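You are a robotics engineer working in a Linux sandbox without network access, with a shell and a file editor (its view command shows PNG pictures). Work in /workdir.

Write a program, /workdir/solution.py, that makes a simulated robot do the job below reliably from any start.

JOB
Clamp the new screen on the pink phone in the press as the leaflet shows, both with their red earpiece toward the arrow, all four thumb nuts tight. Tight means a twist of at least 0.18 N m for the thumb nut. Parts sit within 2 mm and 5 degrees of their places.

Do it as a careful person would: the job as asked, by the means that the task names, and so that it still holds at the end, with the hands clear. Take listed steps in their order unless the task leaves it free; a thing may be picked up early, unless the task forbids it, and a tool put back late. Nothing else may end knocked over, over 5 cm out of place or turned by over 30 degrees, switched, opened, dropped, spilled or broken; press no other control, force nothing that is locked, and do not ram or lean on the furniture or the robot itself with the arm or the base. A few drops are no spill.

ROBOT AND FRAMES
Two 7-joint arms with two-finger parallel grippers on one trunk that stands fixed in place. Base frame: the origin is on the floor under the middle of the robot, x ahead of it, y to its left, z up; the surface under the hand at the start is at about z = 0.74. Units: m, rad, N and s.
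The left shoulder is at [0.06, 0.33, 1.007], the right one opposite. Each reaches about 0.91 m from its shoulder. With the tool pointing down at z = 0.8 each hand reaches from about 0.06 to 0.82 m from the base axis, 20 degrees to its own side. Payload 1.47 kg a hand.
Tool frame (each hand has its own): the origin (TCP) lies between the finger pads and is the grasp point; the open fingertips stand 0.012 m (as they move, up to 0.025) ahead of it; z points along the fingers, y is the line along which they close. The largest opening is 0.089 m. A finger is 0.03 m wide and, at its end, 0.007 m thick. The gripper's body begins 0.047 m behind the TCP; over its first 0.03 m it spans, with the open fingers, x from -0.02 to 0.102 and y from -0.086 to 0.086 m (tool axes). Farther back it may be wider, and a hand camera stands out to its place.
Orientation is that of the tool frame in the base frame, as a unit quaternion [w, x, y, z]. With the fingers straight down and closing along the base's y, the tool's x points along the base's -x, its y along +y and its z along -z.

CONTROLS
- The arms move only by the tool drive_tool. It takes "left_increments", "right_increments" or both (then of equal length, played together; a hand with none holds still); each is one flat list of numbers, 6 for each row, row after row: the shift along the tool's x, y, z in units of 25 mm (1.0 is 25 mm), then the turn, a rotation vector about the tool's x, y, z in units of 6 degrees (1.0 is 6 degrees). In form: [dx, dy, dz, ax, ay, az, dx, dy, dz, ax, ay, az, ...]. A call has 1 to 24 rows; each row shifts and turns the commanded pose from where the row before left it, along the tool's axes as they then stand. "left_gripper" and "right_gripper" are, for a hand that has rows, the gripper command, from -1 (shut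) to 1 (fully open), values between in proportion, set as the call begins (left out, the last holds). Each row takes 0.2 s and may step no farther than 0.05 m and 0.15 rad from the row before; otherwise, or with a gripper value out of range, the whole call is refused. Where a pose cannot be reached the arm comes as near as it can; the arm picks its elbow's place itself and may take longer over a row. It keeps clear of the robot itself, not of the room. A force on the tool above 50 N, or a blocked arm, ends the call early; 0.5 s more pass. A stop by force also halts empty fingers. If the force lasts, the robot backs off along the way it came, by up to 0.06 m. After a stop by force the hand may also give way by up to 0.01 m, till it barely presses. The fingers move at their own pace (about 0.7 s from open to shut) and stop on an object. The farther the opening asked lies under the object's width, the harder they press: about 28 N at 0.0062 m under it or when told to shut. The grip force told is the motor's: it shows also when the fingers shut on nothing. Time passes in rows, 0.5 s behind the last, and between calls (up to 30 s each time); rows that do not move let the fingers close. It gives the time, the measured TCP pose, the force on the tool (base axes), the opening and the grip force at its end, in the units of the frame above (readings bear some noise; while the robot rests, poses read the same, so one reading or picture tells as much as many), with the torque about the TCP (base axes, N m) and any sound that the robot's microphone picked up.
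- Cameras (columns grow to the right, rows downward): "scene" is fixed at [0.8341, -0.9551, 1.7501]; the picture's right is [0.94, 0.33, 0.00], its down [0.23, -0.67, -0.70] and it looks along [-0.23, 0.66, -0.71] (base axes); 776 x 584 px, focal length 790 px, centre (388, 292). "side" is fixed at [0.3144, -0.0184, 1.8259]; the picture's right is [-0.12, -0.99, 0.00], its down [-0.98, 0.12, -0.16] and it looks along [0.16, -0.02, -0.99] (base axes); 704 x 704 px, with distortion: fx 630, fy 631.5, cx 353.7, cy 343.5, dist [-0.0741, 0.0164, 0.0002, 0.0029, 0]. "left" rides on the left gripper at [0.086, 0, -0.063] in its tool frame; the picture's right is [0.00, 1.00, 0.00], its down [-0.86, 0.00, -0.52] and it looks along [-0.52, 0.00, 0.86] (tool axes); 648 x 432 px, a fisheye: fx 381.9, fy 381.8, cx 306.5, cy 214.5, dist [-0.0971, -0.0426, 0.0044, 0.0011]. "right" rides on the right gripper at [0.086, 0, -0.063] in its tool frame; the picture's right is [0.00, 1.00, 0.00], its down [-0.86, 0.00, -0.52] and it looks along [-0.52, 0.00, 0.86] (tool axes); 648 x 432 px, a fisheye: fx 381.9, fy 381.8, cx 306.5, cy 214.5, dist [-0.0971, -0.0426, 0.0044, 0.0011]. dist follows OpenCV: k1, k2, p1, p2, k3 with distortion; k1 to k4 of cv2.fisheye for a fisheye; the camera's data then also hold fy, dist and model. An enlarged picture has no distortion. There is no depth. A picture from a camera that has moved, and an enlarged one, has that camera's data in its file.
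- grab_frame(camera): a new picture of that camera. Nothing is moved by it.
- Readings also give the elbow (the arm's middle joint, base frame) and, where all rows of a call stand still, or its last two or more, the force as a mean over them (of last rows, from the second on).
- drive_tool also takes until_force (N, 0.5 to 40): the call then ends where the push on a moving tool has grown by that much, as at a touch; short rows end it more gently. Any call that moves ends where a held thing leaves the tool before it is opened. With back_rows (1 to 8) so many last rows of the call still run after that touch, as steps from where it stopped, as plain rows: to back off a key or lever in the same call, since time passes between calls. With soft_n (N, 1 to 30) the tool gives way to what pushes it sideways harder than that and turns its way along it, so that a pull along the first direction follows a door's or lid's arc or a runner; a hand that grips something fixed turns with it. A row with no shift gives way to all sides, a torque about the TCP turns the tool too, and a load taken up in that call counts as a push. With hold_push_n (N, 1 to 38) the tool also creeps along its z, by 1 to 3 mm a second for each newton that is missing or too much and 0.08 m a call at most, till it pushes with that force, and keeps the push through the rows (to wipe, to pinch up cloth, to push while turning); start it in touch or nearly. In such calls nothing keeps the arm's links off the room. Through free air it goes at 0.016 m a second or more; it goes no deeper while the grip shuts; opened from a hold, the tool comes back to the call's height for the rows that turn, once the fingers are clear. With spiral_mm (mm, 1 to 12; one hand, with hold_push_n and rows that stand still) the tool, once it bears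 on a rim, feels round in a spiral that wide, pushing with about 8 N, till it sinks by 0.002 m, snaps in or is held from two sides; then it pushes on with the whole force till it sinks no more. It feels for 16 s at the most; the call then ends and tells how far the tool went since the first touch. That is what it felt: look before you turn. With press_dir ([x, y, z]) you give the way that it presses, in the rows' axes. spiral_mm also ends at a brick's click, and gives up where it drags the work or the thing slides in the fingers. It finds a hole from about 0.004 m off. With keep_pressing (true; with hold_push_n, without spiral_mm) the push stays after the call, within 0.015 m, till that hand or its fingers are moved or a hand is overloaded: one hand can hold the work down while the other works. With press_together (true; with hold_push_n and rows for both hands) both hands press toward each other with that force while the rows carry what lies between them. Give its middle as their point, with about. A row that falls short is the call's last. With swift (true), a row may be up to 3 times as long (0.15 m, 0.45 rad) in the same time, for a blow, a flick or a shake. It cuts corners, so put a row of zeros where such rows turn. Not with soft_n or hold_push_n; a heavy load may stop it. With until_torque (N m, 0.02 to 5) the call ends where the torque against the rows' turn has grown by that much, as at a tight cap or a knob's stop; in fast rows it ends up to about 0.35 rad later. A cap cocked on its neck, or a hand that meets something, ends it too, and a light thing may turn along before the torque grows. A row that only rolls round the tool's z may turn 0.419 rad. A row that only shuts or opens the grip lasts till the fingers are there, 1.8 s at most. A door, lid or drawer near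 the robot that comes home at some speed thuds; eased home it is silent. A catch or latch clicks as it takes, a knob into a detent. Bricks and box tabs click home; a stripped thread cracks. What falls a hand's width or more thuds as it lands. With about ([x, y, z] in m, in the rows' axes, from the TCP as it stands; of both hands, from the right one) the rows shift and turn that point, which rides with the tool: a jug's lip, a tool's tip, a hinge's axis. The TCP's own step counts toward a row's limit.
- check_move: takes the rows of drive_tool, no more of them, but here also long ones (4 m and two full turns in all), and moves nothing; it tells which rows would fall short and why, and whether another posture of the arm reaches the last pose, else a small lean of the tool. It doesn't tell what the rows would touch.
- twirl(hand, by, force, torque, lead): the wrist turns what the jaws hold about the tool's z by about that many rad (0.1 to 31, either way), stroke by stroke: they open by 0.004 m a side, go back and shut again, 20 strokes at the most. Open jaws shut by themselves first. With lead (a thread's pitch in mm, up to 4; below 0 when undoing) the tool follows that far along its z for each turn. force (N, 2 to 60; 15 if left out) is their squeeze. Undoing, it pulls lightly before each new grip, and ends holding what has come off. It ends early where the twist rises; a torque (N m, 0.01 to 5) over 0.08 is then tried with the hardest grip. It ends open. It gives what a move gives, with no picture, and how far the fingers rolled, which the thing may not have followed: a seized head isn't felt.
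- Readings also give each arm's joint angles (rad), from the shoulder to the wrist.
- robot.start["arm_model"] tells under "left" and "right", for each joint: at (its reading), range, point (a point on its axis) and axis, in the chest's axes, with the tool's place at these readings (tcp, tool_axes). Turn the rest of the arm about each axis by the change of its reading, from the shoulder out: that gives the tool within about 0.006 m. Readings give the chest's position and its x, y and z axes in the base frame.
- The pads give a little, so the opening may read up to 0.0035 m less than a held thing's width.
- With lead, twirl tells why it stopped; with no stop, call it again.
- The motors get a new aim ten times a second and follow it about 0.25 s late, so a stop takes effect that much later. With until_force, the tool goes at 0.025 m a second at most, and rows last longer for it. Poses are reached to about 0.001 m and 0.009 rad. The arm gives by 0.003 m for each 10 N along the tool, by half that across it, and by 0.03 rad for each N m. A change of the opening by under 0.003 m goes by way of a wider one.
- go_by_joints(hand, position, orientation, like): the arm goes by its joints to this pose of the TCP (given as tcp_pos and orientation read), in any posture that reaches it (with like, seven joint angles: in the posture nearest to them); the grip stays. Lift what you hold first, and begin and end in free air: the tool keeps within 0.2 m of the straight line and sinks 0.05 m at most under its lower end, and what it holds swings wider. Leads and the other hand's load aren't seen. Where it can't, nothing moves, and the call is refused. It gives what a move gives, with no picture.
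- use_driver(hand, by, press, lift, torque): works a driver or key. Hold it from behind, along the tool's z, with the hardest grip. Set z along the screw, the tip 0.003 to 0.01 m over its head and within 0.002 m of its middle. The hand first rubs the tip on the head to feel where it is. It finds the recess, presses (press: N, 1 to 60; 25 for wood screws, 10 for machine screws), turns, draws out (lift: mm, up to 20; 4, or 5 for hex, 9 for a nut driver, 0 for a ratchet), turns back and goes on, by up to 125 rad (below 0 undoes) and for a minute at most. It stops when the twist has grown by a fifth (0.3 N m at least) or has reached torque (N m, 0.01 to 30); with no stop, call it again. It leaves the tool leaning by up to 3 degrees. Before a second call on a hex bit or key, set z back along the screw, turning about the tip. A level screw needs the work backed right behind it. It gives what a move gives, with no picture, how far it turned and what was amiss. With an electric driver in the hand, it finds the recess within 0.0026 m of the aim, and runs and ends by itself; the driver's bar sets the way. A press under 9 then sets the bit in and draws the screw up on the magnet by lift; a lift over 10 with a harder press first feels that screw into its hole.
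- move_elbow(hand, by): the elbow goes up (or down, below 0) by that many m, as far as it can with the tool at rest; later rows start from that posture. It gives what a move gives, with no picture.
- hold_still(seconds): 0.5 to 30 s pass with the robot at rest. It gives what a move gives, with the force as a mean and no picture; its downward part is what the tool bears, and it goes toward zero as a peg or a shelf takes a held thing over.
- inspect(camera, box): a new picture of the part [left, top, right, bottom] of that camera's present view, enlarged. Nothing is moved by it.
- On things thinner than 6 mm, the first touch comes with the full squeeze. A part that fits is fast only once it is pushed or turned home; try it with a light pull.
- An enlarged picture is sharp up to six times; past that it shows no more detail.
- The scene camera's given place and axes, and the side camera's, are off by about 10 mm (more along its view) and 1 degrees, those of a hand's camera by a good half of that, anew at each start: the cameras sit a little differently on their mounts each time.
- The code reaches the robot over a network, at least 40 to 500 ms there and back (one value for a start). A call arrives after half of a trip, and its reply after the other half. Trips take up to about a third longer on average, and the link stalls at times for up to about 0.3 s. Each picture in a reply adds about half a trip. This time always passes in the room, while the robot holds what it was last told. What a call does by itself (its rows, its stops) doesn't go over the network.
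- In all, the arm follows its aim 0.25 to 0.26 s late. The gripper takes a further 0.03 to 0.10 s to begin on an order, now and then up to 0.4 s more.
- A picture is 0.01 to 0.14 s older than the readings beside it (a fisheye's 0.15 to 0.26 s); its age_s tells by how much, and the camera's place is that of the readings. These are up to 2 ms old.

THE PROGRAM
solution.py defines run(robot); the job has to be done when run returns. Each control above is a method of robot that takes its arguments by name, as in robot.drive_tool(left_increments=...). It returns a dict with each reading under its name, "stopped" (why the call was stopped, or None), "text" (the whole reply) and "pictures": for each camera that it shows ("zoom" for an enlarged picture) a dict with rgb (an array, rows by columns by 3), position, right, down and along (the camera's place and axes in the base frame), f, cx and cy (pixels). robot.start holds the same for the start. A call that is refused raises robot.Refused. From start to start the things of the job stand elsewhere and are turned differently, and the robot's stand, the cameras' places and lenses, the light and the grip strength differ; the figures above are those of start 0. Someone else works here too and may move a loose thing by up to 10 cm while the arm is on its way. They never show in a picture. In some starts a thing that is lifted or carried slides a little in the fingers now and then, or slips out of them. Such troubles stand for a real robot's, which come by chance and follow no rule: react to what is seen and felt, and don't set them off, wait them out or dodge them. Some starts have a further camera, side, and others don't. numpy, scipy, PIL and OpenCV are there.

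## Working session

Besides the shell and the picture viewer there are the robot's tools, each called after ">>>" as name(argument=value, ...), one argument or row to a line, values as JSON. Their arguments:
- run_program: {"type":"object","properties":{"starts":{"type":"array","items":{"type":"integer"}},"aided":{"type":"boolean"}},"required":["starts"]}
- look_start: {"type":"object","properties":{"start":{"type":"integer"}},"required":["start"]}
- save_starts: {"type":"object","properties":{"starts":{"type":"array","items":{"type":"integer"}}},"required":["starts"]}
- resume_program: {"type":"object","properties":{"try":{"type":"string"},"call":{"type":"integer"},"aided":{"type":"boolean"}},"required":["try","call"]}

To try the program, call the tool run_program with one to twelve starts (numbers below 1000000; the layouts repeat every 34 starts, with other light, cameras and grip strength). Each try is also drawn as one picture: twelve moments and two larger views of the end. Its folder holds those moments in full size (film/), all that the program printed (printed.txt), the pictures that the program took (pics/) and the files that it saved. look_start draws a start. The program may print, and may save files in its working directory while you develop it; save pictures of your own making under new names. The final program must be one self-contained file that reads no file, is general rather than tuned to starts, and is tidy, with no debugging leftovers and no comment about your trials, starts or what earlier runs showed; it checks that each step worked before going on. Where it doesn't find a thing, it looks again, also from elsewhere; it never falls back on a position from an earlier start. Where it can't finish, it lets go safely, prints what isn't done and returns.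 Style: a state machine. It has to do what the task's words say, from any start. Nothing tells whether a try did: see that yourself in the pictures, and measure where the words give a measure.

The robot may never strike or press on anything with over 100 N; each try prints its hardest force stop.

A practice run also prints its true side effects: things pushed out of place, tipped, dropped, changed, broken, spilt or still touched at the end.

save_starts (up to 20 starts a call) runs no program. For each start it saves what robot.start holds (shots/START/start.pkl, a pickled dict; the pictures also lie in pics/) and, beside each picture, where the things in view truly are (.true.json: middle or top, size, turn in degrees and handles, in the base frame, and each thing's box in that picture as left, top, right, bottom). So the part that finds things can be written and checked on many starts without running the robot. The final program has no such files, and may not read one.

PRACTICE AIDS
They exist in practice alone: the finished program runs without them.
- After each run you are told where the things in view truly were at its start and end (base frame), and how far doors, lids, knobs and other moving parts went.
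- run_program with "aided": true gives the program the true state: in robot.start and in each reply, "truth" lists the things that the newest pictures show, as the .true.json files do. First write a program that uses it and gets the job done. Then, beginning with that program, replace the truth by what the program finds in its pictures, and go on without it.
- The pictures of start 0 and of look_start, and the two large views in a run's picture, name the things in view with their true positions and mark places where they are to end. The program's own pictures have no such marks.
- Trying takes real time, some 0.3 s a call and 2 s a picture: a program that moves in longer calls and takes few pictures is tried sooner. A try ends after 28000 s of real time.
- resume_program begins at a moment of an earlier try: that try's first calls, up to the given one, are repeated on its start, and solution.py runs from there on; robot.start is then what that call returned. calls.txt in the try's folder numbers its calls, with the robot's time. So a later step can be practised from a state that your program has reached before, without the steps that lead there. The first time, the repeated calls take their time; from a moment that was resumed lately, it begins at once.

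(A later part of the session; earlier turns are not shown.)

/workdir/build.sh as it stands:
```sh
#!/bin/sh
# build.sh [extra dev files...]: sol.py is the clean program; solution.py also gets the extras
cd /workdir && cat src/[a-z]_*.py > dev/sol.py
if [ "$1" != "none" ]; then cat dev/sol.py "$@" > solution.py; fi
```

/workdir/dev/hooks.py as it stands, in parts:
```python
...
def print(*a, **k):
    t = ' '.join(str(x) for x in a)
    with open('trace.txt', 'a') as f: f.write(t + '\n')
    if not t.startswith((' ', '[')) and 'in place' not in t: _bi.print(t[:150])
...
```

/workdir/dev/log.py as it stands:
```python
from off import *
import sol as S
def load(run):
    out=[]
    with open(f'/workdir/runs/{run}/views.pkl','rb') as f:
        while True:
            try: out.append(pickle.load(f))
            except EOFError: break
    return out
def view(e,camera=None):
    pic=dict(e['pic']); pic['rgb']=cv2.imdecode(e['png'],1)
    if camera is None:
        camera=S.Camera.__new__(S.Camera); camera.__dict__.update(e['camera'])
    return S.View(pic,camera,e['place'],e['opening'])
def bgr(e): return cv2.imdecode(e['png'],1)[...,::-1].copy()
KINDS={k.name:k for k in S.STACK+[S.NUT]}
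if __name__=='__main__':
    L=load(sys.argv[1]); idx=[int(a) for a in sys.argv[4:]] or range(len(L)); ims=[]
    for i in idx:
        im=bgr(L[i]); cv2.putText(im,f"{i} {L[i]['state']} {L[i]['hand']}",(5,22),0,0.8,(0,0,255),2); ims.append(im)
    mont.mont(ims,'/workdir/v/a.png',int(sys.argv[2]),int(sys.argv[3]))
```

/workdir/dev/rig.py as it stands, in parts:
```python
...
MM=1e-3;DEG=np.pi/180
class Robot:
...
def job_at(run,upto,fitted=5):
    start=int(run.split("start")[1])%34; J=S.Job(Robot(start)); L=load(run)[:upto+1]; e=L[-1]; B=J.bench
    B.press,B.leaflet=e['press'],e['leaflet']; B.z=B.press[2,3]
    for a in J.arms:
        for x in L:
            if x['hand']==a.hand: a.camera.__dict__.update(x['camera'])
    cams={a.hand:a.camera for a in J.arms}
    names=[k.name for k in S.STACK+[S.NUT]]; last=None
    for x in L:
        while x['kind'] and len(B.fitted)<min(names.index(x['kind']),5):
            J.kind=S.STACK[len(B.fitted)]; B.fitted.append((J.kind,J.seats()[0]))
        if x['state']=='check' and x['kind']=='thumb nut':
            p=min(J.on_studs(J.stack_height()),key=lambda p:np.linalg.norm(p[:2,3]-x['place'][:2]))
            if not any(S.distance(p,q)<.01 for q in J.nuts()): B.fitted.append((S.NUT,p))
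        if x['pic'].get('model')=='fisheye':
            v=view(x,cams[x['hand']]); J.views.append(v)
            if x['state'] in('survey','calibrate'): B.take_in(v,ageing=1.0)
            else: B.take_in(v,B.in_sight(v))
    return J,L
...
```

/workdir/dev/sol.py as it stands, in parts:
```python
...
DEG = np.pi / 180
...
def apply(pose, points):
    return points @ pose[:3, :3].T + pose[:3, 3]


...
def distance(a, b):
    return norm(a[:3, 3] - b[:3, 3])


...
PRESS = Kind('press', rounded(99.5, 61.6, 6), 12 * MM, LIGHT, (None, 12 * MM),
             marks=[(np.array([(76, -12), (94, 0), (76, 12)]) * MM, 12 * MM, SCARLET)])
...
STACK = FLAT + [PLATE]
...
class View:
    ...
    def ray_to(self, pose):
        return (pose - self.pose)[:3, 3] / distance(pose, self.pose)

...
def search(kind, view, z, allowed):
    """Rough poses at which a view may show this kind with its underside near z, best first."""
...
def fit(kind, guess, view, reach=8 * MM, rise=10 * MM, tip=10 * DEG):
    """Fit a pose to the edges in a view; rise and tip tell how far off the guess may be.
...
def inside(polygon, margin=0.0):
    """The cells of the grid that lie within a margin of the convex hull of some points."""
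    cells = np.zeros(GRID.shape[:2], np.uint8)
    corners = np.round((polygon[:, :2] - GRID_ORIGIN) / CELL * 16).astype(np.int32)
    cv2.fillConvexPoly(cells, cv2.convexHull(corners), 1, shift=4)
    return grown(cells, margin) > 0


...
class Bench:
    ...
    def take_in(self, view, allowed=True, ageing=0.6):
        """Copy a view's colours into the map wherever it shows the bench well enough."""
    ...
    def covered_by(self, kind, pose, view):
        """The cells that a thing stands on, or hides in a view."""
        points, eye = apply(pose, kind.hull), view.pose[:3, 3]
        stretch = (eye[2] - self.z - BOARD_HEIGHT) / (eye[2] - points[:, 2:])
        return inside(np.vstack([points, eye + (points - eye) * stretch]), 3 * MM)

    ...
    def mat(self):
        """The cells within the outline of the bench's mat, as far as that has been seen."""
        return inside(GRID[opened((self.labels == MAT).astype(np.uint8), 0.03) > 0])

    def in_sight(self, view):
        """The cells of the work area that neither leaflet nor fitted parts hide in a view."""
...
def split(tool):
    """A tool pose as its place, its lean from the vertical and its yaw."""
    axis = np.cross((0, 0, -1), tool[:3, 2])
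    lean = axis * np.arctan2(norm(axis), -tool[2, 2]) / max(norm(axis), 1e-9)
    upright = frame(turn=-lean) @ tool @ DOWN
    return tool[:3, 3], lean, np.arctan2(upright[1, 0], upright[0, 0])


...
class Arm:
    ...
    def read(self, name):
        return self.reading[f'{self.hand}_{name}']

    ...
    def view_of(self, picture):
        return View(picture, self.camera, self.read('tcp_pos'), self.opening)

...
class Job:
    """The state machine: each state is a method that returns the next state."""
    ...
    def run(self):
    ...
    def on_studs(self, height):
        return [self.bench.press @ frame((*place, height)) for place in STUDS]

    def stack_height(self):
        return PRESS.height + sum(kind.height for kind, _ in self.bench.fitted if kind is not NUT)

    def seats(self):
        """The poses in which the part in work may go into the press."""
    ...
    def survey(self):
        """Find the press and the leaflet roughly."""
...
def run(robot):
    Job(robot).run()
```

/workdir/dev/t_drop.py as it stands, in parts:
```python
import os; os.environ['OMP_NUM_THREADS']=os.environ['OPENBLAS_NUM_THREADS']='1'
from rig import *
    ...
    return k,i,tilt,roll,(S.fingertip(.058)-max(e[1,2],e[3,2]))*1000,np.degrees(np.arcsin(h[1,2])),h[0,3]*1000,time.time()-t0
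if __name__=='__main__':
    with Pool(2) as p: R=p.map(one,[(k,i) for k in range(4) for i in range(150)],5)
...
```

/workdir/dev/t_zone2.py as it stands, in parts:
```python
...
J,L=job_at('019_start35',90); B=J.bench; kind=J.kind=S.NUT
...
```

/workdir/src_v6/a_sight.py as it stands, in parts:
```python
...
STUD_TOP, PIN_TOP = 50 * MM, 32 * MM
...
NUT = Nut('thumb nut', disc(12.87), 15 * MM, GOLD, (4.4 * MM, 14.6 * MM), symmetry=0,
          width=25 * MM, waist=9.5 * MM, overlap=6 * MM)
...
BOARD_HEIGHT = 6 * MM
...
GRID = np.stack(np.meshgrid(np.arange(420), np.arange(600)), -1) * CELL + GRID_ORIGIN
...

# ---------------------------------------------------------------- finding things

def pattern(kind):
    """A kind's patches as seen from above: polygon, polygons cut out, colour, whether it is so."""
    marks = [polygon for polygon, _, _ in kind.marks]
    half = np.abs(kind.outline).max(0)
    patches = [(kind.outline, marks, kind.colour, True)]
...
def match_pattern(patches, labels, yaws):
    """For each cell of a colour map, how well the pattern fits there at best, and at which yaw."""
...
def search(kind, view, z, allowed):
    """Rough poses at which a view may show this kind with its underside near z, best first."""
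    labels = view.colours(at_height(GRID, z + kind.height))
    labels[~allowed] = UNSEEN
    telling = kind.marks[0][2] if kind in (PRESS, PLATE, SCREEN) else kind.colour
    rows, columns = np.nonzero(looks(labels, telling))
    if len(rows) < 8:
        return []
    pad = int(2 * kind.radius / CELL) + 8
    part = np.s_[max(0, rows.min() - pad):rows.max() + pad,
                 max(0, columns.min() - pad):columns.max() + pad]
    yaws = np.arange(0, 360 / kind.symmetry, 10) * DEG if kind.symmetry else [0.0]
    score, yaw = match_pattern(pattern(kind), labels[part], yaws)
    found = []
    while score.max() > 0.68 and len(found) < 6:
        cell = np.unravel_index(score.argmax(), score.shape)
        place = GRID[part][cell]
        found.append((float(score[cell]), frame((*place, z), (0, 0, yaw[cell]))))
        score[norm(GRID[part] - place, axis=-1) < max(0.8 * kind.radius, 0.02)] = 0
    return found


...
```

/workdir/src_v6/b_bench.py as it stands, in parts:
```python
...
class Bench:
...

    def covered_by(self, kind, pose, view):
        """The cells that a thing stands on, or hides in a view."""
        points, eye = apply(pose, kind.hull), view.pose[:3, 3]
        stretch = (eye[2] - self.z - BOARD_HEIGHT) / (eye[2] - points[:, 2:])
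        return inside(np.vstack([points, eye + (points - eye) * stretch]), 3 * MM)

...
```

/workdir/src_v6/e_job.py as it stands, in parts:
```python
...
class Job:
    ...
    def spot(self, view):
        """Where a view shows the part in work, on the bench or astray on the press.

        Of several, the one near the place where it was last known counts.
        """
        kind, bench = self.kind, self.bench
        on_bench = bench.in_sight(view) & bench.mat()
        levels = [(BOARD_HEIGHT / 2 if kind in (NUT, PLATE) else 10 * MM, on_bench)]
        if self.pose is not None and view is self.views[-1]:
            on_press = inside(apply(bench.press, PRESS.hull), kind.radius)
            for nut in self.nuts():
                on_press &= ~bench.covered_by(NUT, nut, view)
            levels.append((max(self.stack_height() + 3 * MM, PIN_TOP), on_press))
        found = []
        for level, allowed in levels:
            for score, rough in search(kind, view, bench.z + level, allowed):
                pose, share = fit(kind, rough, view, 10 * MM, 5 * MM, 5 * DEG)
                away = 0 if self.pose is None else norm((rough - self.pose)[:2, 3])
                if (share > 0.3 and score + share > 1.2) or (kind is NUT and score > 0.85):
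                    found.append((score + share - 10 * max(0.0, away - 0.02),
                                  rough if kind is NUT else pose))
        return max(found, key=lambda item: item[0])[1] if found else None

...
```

View /workdir/v/a.png

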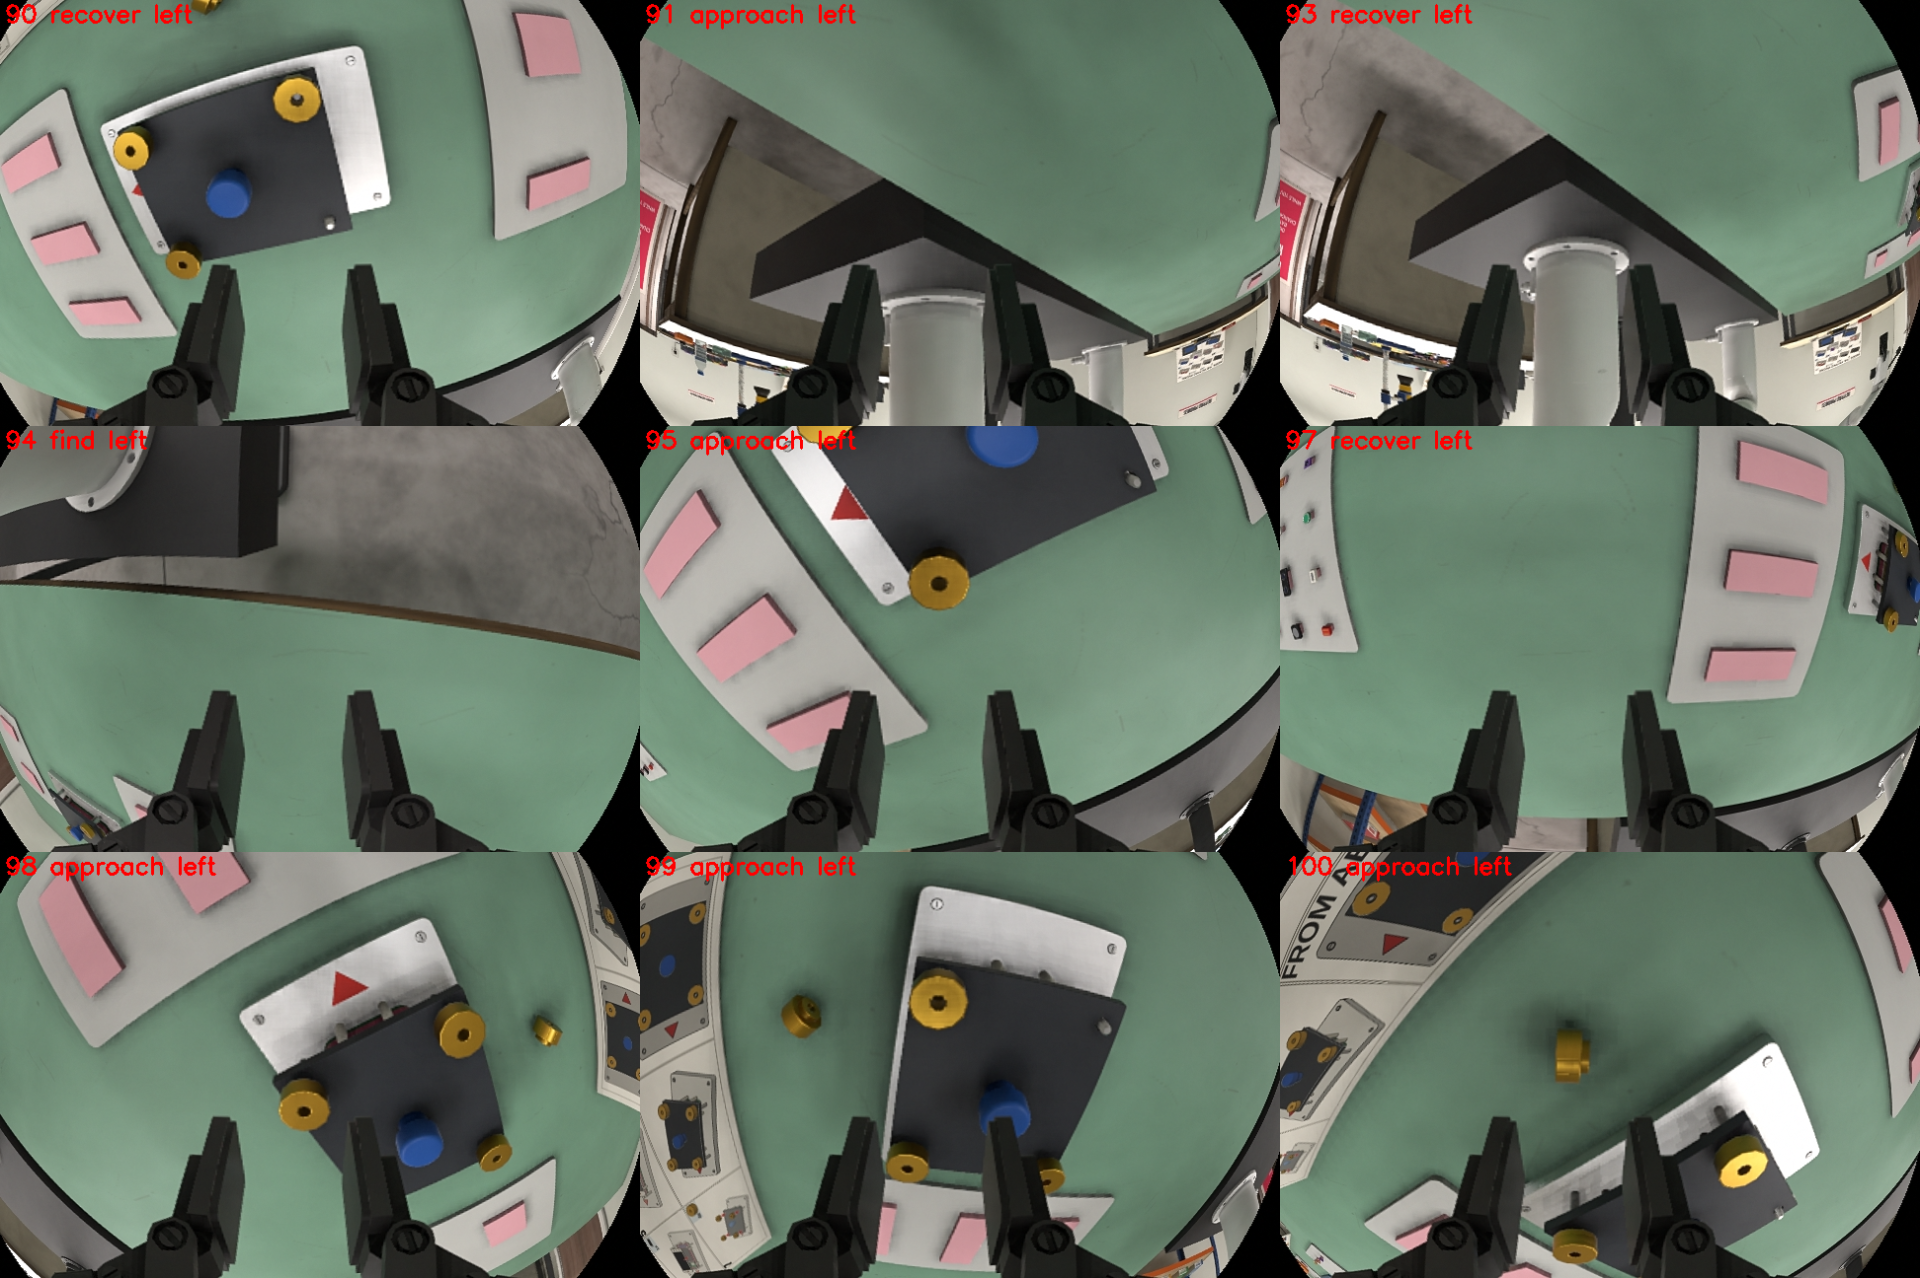

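```bash
cd /workdir/dev; cat t_zone2.py; cat > t_elev.py <<'E'
import os; os.environ['OMP_NUM_THREADS']=os.environ['OPENBLAS_NUM_THREADS']='1'
from rig import *
from multiprocessing import Pool
import glob
cv2.setNumThreads(1)
norm=np.linalg.norm
def one(run):
    L=load(run); start=int(run.split("start")[1])%34; J=S.Job(Robot(start)); B=J.bench; e=L[-1]
    B.press,B.leaflet=e['press'],e['leaflet']; B.z=B.press[2,3]
    cams={a.hand:a.camera for a in J.arms}
    for x in L: cams[x['hand']].__dict__.update(x['camera'])
    names=[k.name for k in S.STACK+[S.NUT]]; out=[]; V=[]
    for x in L:
        if x['pic'].get('model')=='fisheye' and x['state'] in('survey','calibrate'): B.take_in(view(x,cams[x['hand']]),ageing=1.0)
    for x in L:
        while x['kind'] and len(B.fitted)<min(names.index(x['kind']),5):
            J.kind=S.STACK[len(B.fitted)]; B.fitted.append((J.kind,J.seats()[0]))
        if x['state']=='check' and x['kind']=='thumb nut':
            p=min(J.on_studs(J.stack_height()),key=lambda p:norm(p[:2,3]-x['place'][:2]))
            if not any(S.distance(p,q)<.01 for q in J.nuts()): B.fitted.append((S.NUT,p))
        if x['pic'].get('model')!='fisheye' or x['truth'] is None: continue
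        v=view(x,cams[x['hand']]); kind=S.NUT
        if x['state'] not in('survey','calibrate'): B.take_in(v,B.in_sight(v))
        levels=[(3*MM,B.in_sight(v)&B.mat(),0)]
        if len(B.fitted)>=5:
            on=S.inside(S.apply(B.press,S.PRESS.hull),kind.radius)
            for n in J.nuts(): on&=~B.covered_by(kind,n,v)
            levels.append((J.stack_height()+3*MM,on,1))
        nuts=[np.array(t['centre']) for y in L[max(0,x['n']-3):x['n']+4]+[L[0],L[1],L[2]] if y['truth'] for t in y['truth'] if 'nut' in t['name'] and t['centre'][2]<0.785]
        for level,allowed,tag in levels:
            for score,rough in S.search(kind,v,B.z+level,allowed):
                pose,share=S.fit(kind,rough,v,10*MM,5*MM,5*DEG)
                if (share>0.3 and score+share>1.2) or score>0.85:
                    r=v.ray_to(rough); d=min([norm(n[:2]-rough[:2,3]) for n in nuts]+[1])
                    out.append((run,x['n'],tag,np.degrees(np.arcsin(-r[2])),score,share,d,*rough[:2,3],len(B.fitted),S.distance(v.pose,rough)))
    return out
if __name__=='__main__':
    runs=[os.path.basename(p) for p in sorted(glob.glob('/workdir/runs/024_*')+glob.glob('/workdir/runs/020_*'))]
    with Pool(2) as p: R=sum(p.map(one,runs,1),[])
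    pickle.dump(R,open('elev.pkl','wb')); print(len(R))
E
time python3 t_elev.py
```

```text
from rig import *
J,L=job_at('019_start35',90); B=J.bench; kind=J.kind=S.NUT
for p in J.on_studs(J.stack_height())[:3]: B.fitted.append((S.NUT,p))
B.labels[:]=S.MAT; ob=S.Obstacles(B); print('press',B.press[:2,3],yaw(B.press),'leaflet',B.leaflet[:2,3])
def show(x,y):
    pose=B.press@S.frame((x*MM,y*MM,0)); t0=time.time()
    a,t=S.plan_grasp(J.arms,kind,pose,J.seats(),ob,[],0)
    if a is None: return '        -       '
    h=np.linalg.inv(t)@pose
    return f'{a.hand[0]} y{np.degrees(S.split(t)[2]):4.0f} l{np.degrees(np.arcsin(t[2,0])):3.0f} {kind.middle(h)[0]*1000:3.0f} {"B" if ob.block_view(S.backed(t,.025),kind.middle(pose)) else " "}'
for name,f in (('near',lambda s,d:(s,61.6+d)),('far',lambda s,d:(s,-61.6-d)),('left',lambda s,d:(99.5+d,s*.6)),('right',lambda s,d:(-99.5-d,s*.6))):
    for d in (13.5,17,22,30):
        print(f'{name:6s}{d:5.1f}',' | '.join(show(*f(s,d)) for s in (0,30,52,85)),flush=True)
1331
real	2m29.806s
user	4m24.124s
sys	0m28.586s
```

```bash
cd /workdir/dev; python3 - <<'E'
import pickle, numpy as np
R=pickle.load(open('elev.pkl','rb'))
for tag in (0,1):
    r=[x for x in R if x[2]==tag]
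    true=[x for x in r if x[6]<0.025]; false=[x for x in r if x[6]>=0.025]
    bins=[0,10,15,20,25,30,35,40,50,60,91]
    print('level',tag,'bins',bins)
    print(' true ',np.histogram([x[3] for x in true],bins)[0])
    print(' false',np.histogram([x[3] for x in false],bins)[0])
    print(' false with share>0.3',np.histogram([x[3] for x in false if x[5]>0.3],bins)[0])
    print(' true with share<=0.3',np.histogram([x[3] for x in true if x[5]<=0.3],bins)[0])
    for x in [x for x in false if x[3]>25][:40]: print('   ',x[0],x[1],f'el {x[3]:.0f} score {x[4]:.2f} share {x[5]:.2f} d {x[6]:.3f} at {x[7]:.3f},{x[8]:.3f} fitted {x[9]} dist {x[10]:.2f}')
E
```

```text
level 0 bins [0, 10, 15, 20, 25, 30, 35, 40, 50, 60, 91]
 true  [  0   1 117 130 113  89  62 135 123 202]
 false [ 0 24 87 82 68 23 12 37 11  2]
 false with share>0.3 [ 0 24 87 78 66 23 12 37 10  2]
 true with share<=0.3 [0 0 0 0 0 0 0 0 0 0]
    020_start34 0 el 42 score 0.76 share 0.45 d 0.164 at 0.494,-0.134 fitted 0 dist 0.57
    020_start34 3 el 40 score 0.81 share 0.44 d 0.168 at 0.494,-0.128 fitted 0 dist 0.25
    020_start34 7 el 41 score 0.91 share 0.44 d 0.176 at 0.506,-0.128 fitted 0 dist 0.31
    020_start34 9 el 29 score 0.75 share 0.90 d 0.032 at 0.452,0.074 fitted 0 dist 0.30
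    020_start34 15 el 54 score 0.77 share 0.44 d 0.185 at 0.522,-0.130 fitted 0 dist 0.25
    020_start34 17 el 30 score 0.76 share 0.87 d 0.030 at 0.454,0.092 fitted 0 dist 0.30
    020_start34 21 el 26 score 0.68 share 0.70 d 0.030 at 0.826,-0.202 fitted 0 dist 0.46
    020_start34 60 el 25 score 0.87 share 0.73 d 0.032 at 0.384,-0.214 fitted 5 dist 0.37
    020_start36 0 el 27 score 0.78 share 0.85 d 0.035 at 0.784,-0.348 fitted 0 dist 0.80
    020_start36 3 el 41 score 0.83 share 0.72 d 0.121 at 0.550,-0.076 fitted 0 dist 0.24
    020_start36 3 el 39 score 0.80 share 0.52 d 0.144 at 0.576,-0.082 fitted 0 dist 0.25
    020_start36 3 el 36 score 0.72 share 0.52 d 0.138 at 0.582,-0.102 fitted 0 dist 0.27
    020_start36 5 el 27 score 0.76 share 0.45 d 0.146 at 0.576,-0.074 fitted 0 dist 0.33
    020_start36 7 el 42 score 0.90 share 0.44 d 0.144 at 0.574,-0.076 fitted 0 dist 0.30
    020_start36 9 el 26 score 0.84 share 0.81 d 0.032 at 0.466,-0.106 fitted 0 dist 0.34
    020_start36 9 el 33 score 0.76 share 0.47 d 0.109 at 0.542,-0.090 fitted 0 dist 0.27
    020_start43 3 el 41 score 0.81 share 0.55 d 0.114 at 0.546,-0.028 fitted 0 dist 0.25
    020_start43 9 el 59 score 0.87 share 0.33 d 0.142 at 0.582,-0.036 fitted 0 dist 0.23
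    020_start43 9 el 55 score 0.83 share 0.45 d 0.113 at 0.550,-0.036 fitted 0 dist 0.24
    020_start43 13 el 33 score 0.70 share 0.73 d 0.031 at 0.734,0.110 fitted 0 dist 0.28
    020_start43 43 el 27 score 0.81 share 0.81 d 0.034 at 0.746,0.084 fitted 3 dist 0.34
    020_start44 0 el 42 score 0.75 share 0.45 d 0.169 at 0.508,-0.084 fitted 0 dist 0.54
    020_start44 7 el 30 score 0.71 share 0.84 d 0.033 at 0.760,-0.070 fitted 0 dist 0.40
    020_start44 9 el 29 score 0.73 share 0.88 d 0.035 at 0.444,0.126 fitted 0 dist 0.30
    020_start44 17 el 30 score 0.75 share 0.92 d 0.033 at 0.442,0.126 fitted 0 dist 0.30
    020_start44 19 el 28 score 0.80 share 0.92 d 0.032 at 0.442,0.130 fitted 0 dist 0.31
    020_start44 19 el 25 score 0.73 share 0.49 d 0.167 at 0.472,-0.094 fitted 0 dist 0.34
    020_start44 21 el 30 score 0.76 share 0.84 d 0.030 at 0.758,-0.076 fitted 0 dist 0.41
    020_start44 22 el 27 score 0.80 share 0.78 d 0.032 at 0.422,0.164 fitted 0 dist 0.34
    020_start47 1 el 27 score 0.77 share 0.52 d 0.238 at 0.576,-0.058 fitted 0 dist 0.71
    020_start47 1 el 28 score 0.72 share 0.48 d 0.252 at 0.544,-0.060 fitted 0 dist 0.70
    020_start47 7 el 44 score 0.83 share 0.42 d 0.243 at 0.562,-0.060 fitted 0 dist 0.29
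    020_start49 7 el 47 score 0.87 share 0.38 d 0.076 at 0.520,-0.106 fitted 0 dist 0.29
    020_start49 11 el 60 score 0.90 share 0.60 d 0.075 at 0.518,-0.108 fitted 0 dist 0.25
    020_start49 11 el 60 score 0.83 share 0.69 d 0.101 at 0.546,-0.104 fitted 0 dist 0.25
    020_start49 19 el 27 score 0.82 share 0.85 d 0.031 at 0.464,-0.062 fitted 0 dist 0.35
    020_start49 19 el 29 score 0.79 share 0.44 d 0.108 at 0.554,-0.094 fitted 0 dist 0.33
    020_start49 21 el 53 score 0.90 share 0.86 d 0.103 at 0.548,-0.104 fitted 0 dist 0.27
    020_start49 52 el 26 score 0.80 share 0.80 d 0.033 at 0.476,-0.346 fitted 4 dist 0.43
    020_start49 60 el 33 score 0.69 share 0.84 d 0.033 at 0.486,-0.368 fitted 5 dist 0.30
level 1 bins [0, 10, 15, 20, 25, 30, 35, 40, 50, 60, 91]
 true  [0 0 0 0 0 0 0 0 0 0]
 false [1 1 3 1 0 2 2 1 0 2]
 false with share>0.3 [1 1 3 1 0 2 2 1 0 2]
 true with share<=0.3 [0 0 0 0 0 0 0 0 0 0]
    020_start43 92 el 37 score 0.83 share 0.89 d 0.108 at 0.580,0.110 fitted 7 dist 0.19
    020_start69 81 el 31 score 0.71 share 0.91 d 0.095 at 0.596,0.094 fitted 8 dist 0.22
    024_start68 98 el 35 score 0.84 share 0.71 d 0.100 at 0.532,0.078 fitted 8 dist 0.21
    024_start75 73 el 83 score 0.73 share 0.56 d 0.166 at 0.724,0.094 fitted 6 dist 0.21
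    024_start75 74 el 67 score 0.97 share 0.94 d 0.167 at 0.724,0.092 fitted 6 dist 0.20
    024_start78 97 el 36 score 0.77 share 0.49 d 0.164 at 0.546,0.226 fitted 8 dist 0.38
    024_start78 98 el 40 score 0.84 share 0.93 d 0.068 at 0.622,0.110 fitted 8 dist 0.25
```

```bash
cd /workdir/dev; python3 - <<'E'
import pickle, numpy as np
from log import load
R=pickle.load(open('elev.pkl','rb'))
foam={}
for run in {x[0] for x in R}:
    foam[run]=[t['centre'] for e in load(run)[:12] if e['truth'] for t in e['truth'] if 'foam' in t['name']][0]
bins=[0,10,15,20,25,30,35,40,50,60,91]
r=[x for x in R if x[2]==0 and (x[9]>=4 or np.hypot(x[7]-foam[x[0]][0],x[8]-foam[x[0]][1])>0.1)]
true=[x for x in r if x[6]<0.07]; false=[x for x in r if x[6]>=0.07]
print(bins); print(np.histogram([x[3] for x in true],bins)[0]); print(np.histogram([x[3] for x in false],bins)[0])
for x in false: print('   ',x[0],x[1],f'el {x[3]:.0f} score {x[4]:.2f} share {x[5]:.2f} d {x[6]:.3f} at {x[7]:.3f},{x[8]:.3f} fitted {x[9]} dist {x[10]:.2f}')
E
```

```text
[0, 10, 15, 20, 25, 30, 35, 40, 50, 60, 91]
[  0   9 179 191 166 101  62 131 116 197]
[ 0 16  8  1  0  1  0  0  0  0]
    020_start36 9 el 12 score 0.86 share 0.59 d 0.640 at 0.250,0.496 fitted 0 dist 0.72
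    020_start36 81 el 19 score 0.68 share 0.71 d 0.226 at 0.276,-0.430 fitted 7 dist 0.36
    020_start43 11 el 17 score 0.79 share 0.65 d 0.557 at 0.262,0.438 fitted 0 dist 0.57
    020_start44 9 el 12 score 0.79 share 0.64 d 0.432 at 0.216,0.520 fitted 0 dist 0.68
    020_start44 9 el 12 score 0.69 share 0.71 d 0.414 at 0.216,0.500 fitted 0 dist 0.67
    020_start44 17 el 14 score 0.73 share 0.65 d 0.336 at 0.240,0.424 fitted 0 dist 0.60
    020_start73 36 el 14 score 0.72 share 0.91 d 0.072 at 0.740,-0.054 fitted 2 dist 0.66
    020_start74 22 el 19 score 0.81 share 0.57 d 0.685 at 0.314,0.570 fitted 0 dist 0.49
    020_start74 29 el 17 score 0.76 share 0.74 d 0.705 at 0.328,0.594 fitted 1 dist 0.56
    020_start77 9 el 14 score 0.77 share 0.70 d 0.549 at 0.270,0.432 fitted 0 dist 0.64
    020_start77 9 el 14 score 0.71 share 0.67 d 0.539 at 0.290,0.428 fitted 0 dist 0.62
    020_start81 9 el 12 score 0.77 share 0.79 d 0.851 at 0.270,0.474 fitted 0 dist 0.70
    020_start81 9 el 12 score 0.70 share 0.80 d 0.833 at 0.272,0.454 fitted 0 dist 0.69
    020_start83 9 el 12 score 0.87 share 0.76 d 0.558 at 0.214,0.420 fitted 0 dist 0.67
    024_start103 9 el 12 score 0.69 share 0.55 d 0.448 at 0.210,0.418 fitted 0 dist 0.70
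    024_start70 9 el 14 score 0.86 share 0.60 d 0.516 at 0.286,0.378 fitted 0 dist 0.62
    024_start70 78 el 19 score 0.70 share 0.60 d 0.233 at 0.272,-0.436 fitted 8 dist 0.38
    024_start71 87 el 20 score 0.73 share 0.53 d 0.230 at 0.266,-0.506 fitted 8 dist 0.36
    024_start76 23 el 18 score 0.77 share 0.65 d 0.686 at 0.222,0.528 fitted 0 dist 0.55
    024_start78 9 el 12 score 0.83 share 0.78 d 0.440 at 0.206,0.524 fitted 0 dist 0.70
    024_start78 9 el 12 score 0.82 share 0.80 d 0.422 at 0.208,0.504 fitted 0 dist 0.69
    024_start78 97 el 31 score 0.74 share 0.50 d 0.423 at 0.206,0.504 fitted 8 dist 0.52
    024_start79 9 el 12 score 0.85 share 0.55 d 0.646 at 0.250,0.490 fitted 0 dist 0.72
    024_start82 11 el 17 score 0.80 share 0.66 d 0.487 at 0.274,0.416 fitted 0 dist 0.56
    024_start82 11 el 16 score 0.72 share 0.62 d 0.502 at 0.250,0.422 fitted 0 dist 0.58
    024_start82 58 el 15 score 0.82 share 0.59 d 0.488 at 0.290,0.422 fitted 5 dist 0.62
```

```bash
cd /workdir/dev; python3 - <<'E'
import pickle, numpy as np
from log import load
R=pickle.load(open('elev.pkl','rb'))
for run in sorted({x[0] for x in R}):
    L=load(run); first=min(x['n'] for x in L if x['kind']=='thumb nut')
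    nuts=[]
    for e in L[:22]:
        for t in e['truth'] or []:
            if 'nut' in t['name'] and all(np.linalg.norm(np.subtract(t['centre'],n))>.01 for n in nuts): nuts.append(t['centre'])
    print(run,[int(max([x[3] for x in R if x[0]==run and x[1]<first and np.hypot(x[7]-n[0],x[8]-n[1])<.06]+[0])) for n in nuts])
E
```

```text
020_start34 [76, 71, 32, 71]
020_start36 [49, 53, 67, 63]
020_start43 [73, 67, 38, 75]
020_start44 [51, 65, 77, 53]
020_start47 [35, 37, 39, 39]
020_start49 [44, 67, 40, 57]
020_start69 [80, 44, 51, 69]
020_start73 [48, 44, 73, 53]
020_start74 [48, 57, 66, 55]
020_start77 [62, 49, 33, 67]Traceback (most recent call last):
  File "<stdin>", line 5, in <module>
ValueError: min() iterable argument is empty
```

```bash
cd /workdir/dev; python3 - <<'E'
import pickle, numpy as np
from log import load
R=pickle.load(open('elev.pkl','rb'))
for run in sorted({x[0] for x in R})[11:]:
    L=load(run); first=min(x['n'] for x in L if x['kind']=='thumb nut')
    nuts=[]
    for e in L[:22]:
        for t in e['truth'] or []:
            if 'nut' in t['name'] and all(np.linalg.norm(np.subtract(t['centre'],n))>.01 for n in nuts): nuts.append(t['centre'])
    print(run,[int(max([x[3] for x in R if x[0]==run and x[1]<first and np.hypot(x[7]-n[0],x[8]-n[1])<.06]+[0])) for n in nuts])
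E
cd /workdir; python3 - <<'E'
def sub(p,a,b):
    s=open(p).read(); assert s.count(a)==1,(p,a,s.count(a)); open(p,'w').write(s.replace(a,b))
sub('src/a_sight.py',"""    score, yaw = match_pattern(pattern(kind), labels[part], yaws)
    found = []
""","""    score, yaw = match_pattern(pattern(kind), labels[part], yaws)
    eye = view.pose[:3, 3]
    score[norm(GRID[part] - eye[:2], axis=-1) * np.tan(FLATTEST_SIGHT) > eye[2] - z] = 0
    found = []
""")
sub('src/a_sight.py',"""# ---------------------------------------------------------------- finding things

""","""# ---------------------------------------------------------------- finding things

FLATTEST_SIGHT = 22 * DEG   # seen flatter, any upright edge smears into a patch on the bench


""")
sub('src/b_bench.py','''    def covered_by(self, kind, pose, view):
        """The cells that a thing stands on, or hides in a view."""
        points, eye = apply(pose, kind.hull), view.pose[:3, 3]
        stretch = (eye[2] - self.z - BOARD_HEIGHT) / (eye[2] - points[:, 2:])
''','''    def covered_by(self, kind, pose, view, level=BOARD_HEIGHT):
        """The cells that a thing stands on, or hides at a level over the bench in a view."""
        points, eye = apply(pose, kind.hull), view.pose[:3, 3]
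        stretch = (eye[2] - self.z - level) / (eye[2] - points[:, 2:])
''')
sub('src/e_job.py',"""            on_press = inside(apply(bench.press, PRESS.hull), kind.radius)
            for nut in self.nuts():
                on_press &= ~bench.covered_by(NUT, nut, view)
            levels.append((max(self.stack_height() + 3 * MM, PIN_TOP), on_press))
""","""            top = max(self.stack_height() + 3 * MM, PIN_TOP)
            on_press = inside(apply(bench.press, PRESS.hull), kind.radius)
            for nut in self.nuts():
                on_press &= ~bench.covered_by(NUT, nut, view, top + kind.height)
            levels.append((top, on_press))
""")
E
./build.sh none; cd dev; sed -i 's/on&=~B.covered_by(kind,n,v)/on\&=~B.covered_by(kind,n,v,J.stack_height()+18*MM)/; s/elev.pkl/elev2.pkl/' t_elev.py; time python3 t_elev.py; python3 - <<'E'
import pickle, numpy as np
from log import load
R=pickle.load(open('elev2.pkl','rb'))
foam={}
for run in {x[0] for x in R}:
    foam[run]=[t['centre'] for e in load(run)[:12] if e['truth'] for t in e['truth'] if 'foam' in t['name']][0]
r=[x for x in R if (x[9]>=4 or np.hypot(x[7]-foam[x[0]][0],x[8]-foam[x[0]][1])>0.1)]
print(len([x for x in r if x[6]<0.07]))
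for x in r:
    if x[6]>=0.07 or x[2]: print('   ',x[0],x[1],x[2],f'el {x[3]:.0f} score {x[4]:.2f} share {x[5]:.2f} d {x[6]:.3f} at {x[7]:.3f},{x[8]:.3f} fitted {x[9]} dist {x[10]:.2f}')
E
```

```text
020_start83 [44, 64, 41, 56]
024_start102 [64, 69, 33, 69]
024_start103 [81, 44, 48, 73]
024_start68 [74, 74, 52, 74]
024_start70 [48, 56, 51, 67]
024_start71 [70, 64, 66, 70]
024_start75 [77, 27, 57, 50]
024_start76 [52, 47, 36, 68]
024_start78 [53, 62, 63, 53]
024_start79 [68, 44, 45, 49]
024_start80 [42, 82, 70, 63]
024_start82 [68, 63, 63, 76]
024_start84 [43, 39, 66, 68]
1038
900
    024_start75 73 1 el 83 score 0.73 share 0.56 d 0.166 at 0.724,0.094 fitted 6 dist 0.21
    024_start75 74 1 el 67 score 0.97 share 0.94 d 0.167 at 0.724,0.092 fitted 6 dist 0.20
    024_start78 97 0 el 31 score 0.74 share 0.50 d 0.423 at 0.206,0.504 fitted 8 dist 0.52
real	2m13.068s
user	3m52.882s
sys	0m28.510s
```

```bash
cd /workdir/dev; python3 - <<'E'
from rig import *
import json
for s in range(17):
    J=S.Job(Robot(s)); st=J.robot.start
    for a in J.arms: a.look=(lambda a=a: a.view_of(st['pictures'][a.hand]))
    try: J.survey(); print(s,(J.bench.press[:2,3]*1000).round(),round(yaw(J.bench.press)),end=' | ')
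    except S.Trouble as t: print(s,t)
E
cd /workdir; cp -r src src_v7; ./build.sh none; cp dev/sol.py solution.py; awk 'length>100' solution.py | wc -l; wc -l solution.py; grep -n "open(\|pickle\|truth" solution.py; md5sum solution.py
```

```text
0 [579.  42.] 89 | 1 [577.  43.] 90 | 2 [629. 103.] 90 | 3 [631.  -3.] 90 | 4 [579.  98.] 90 | 5 [580. 140.] 89 | 6 [674. 135.] 88 | 7 [685. 144.] 89 | 8 [577.  43.] 90 | 9 [617. 144.] 89 | 10 [580. 138.] 89 | 11 [625.  91.] 90 | 12 [634.  98.] 90 | 13 [627. 101.] 89 | 14 [630. 150.] 90 | 15 [583.  45.] 90 | 16 [679. 101.] 90 | 0
1686 solution.py
a3ce3b438b460ac07865a24f0f2a5f90  solution.py
```

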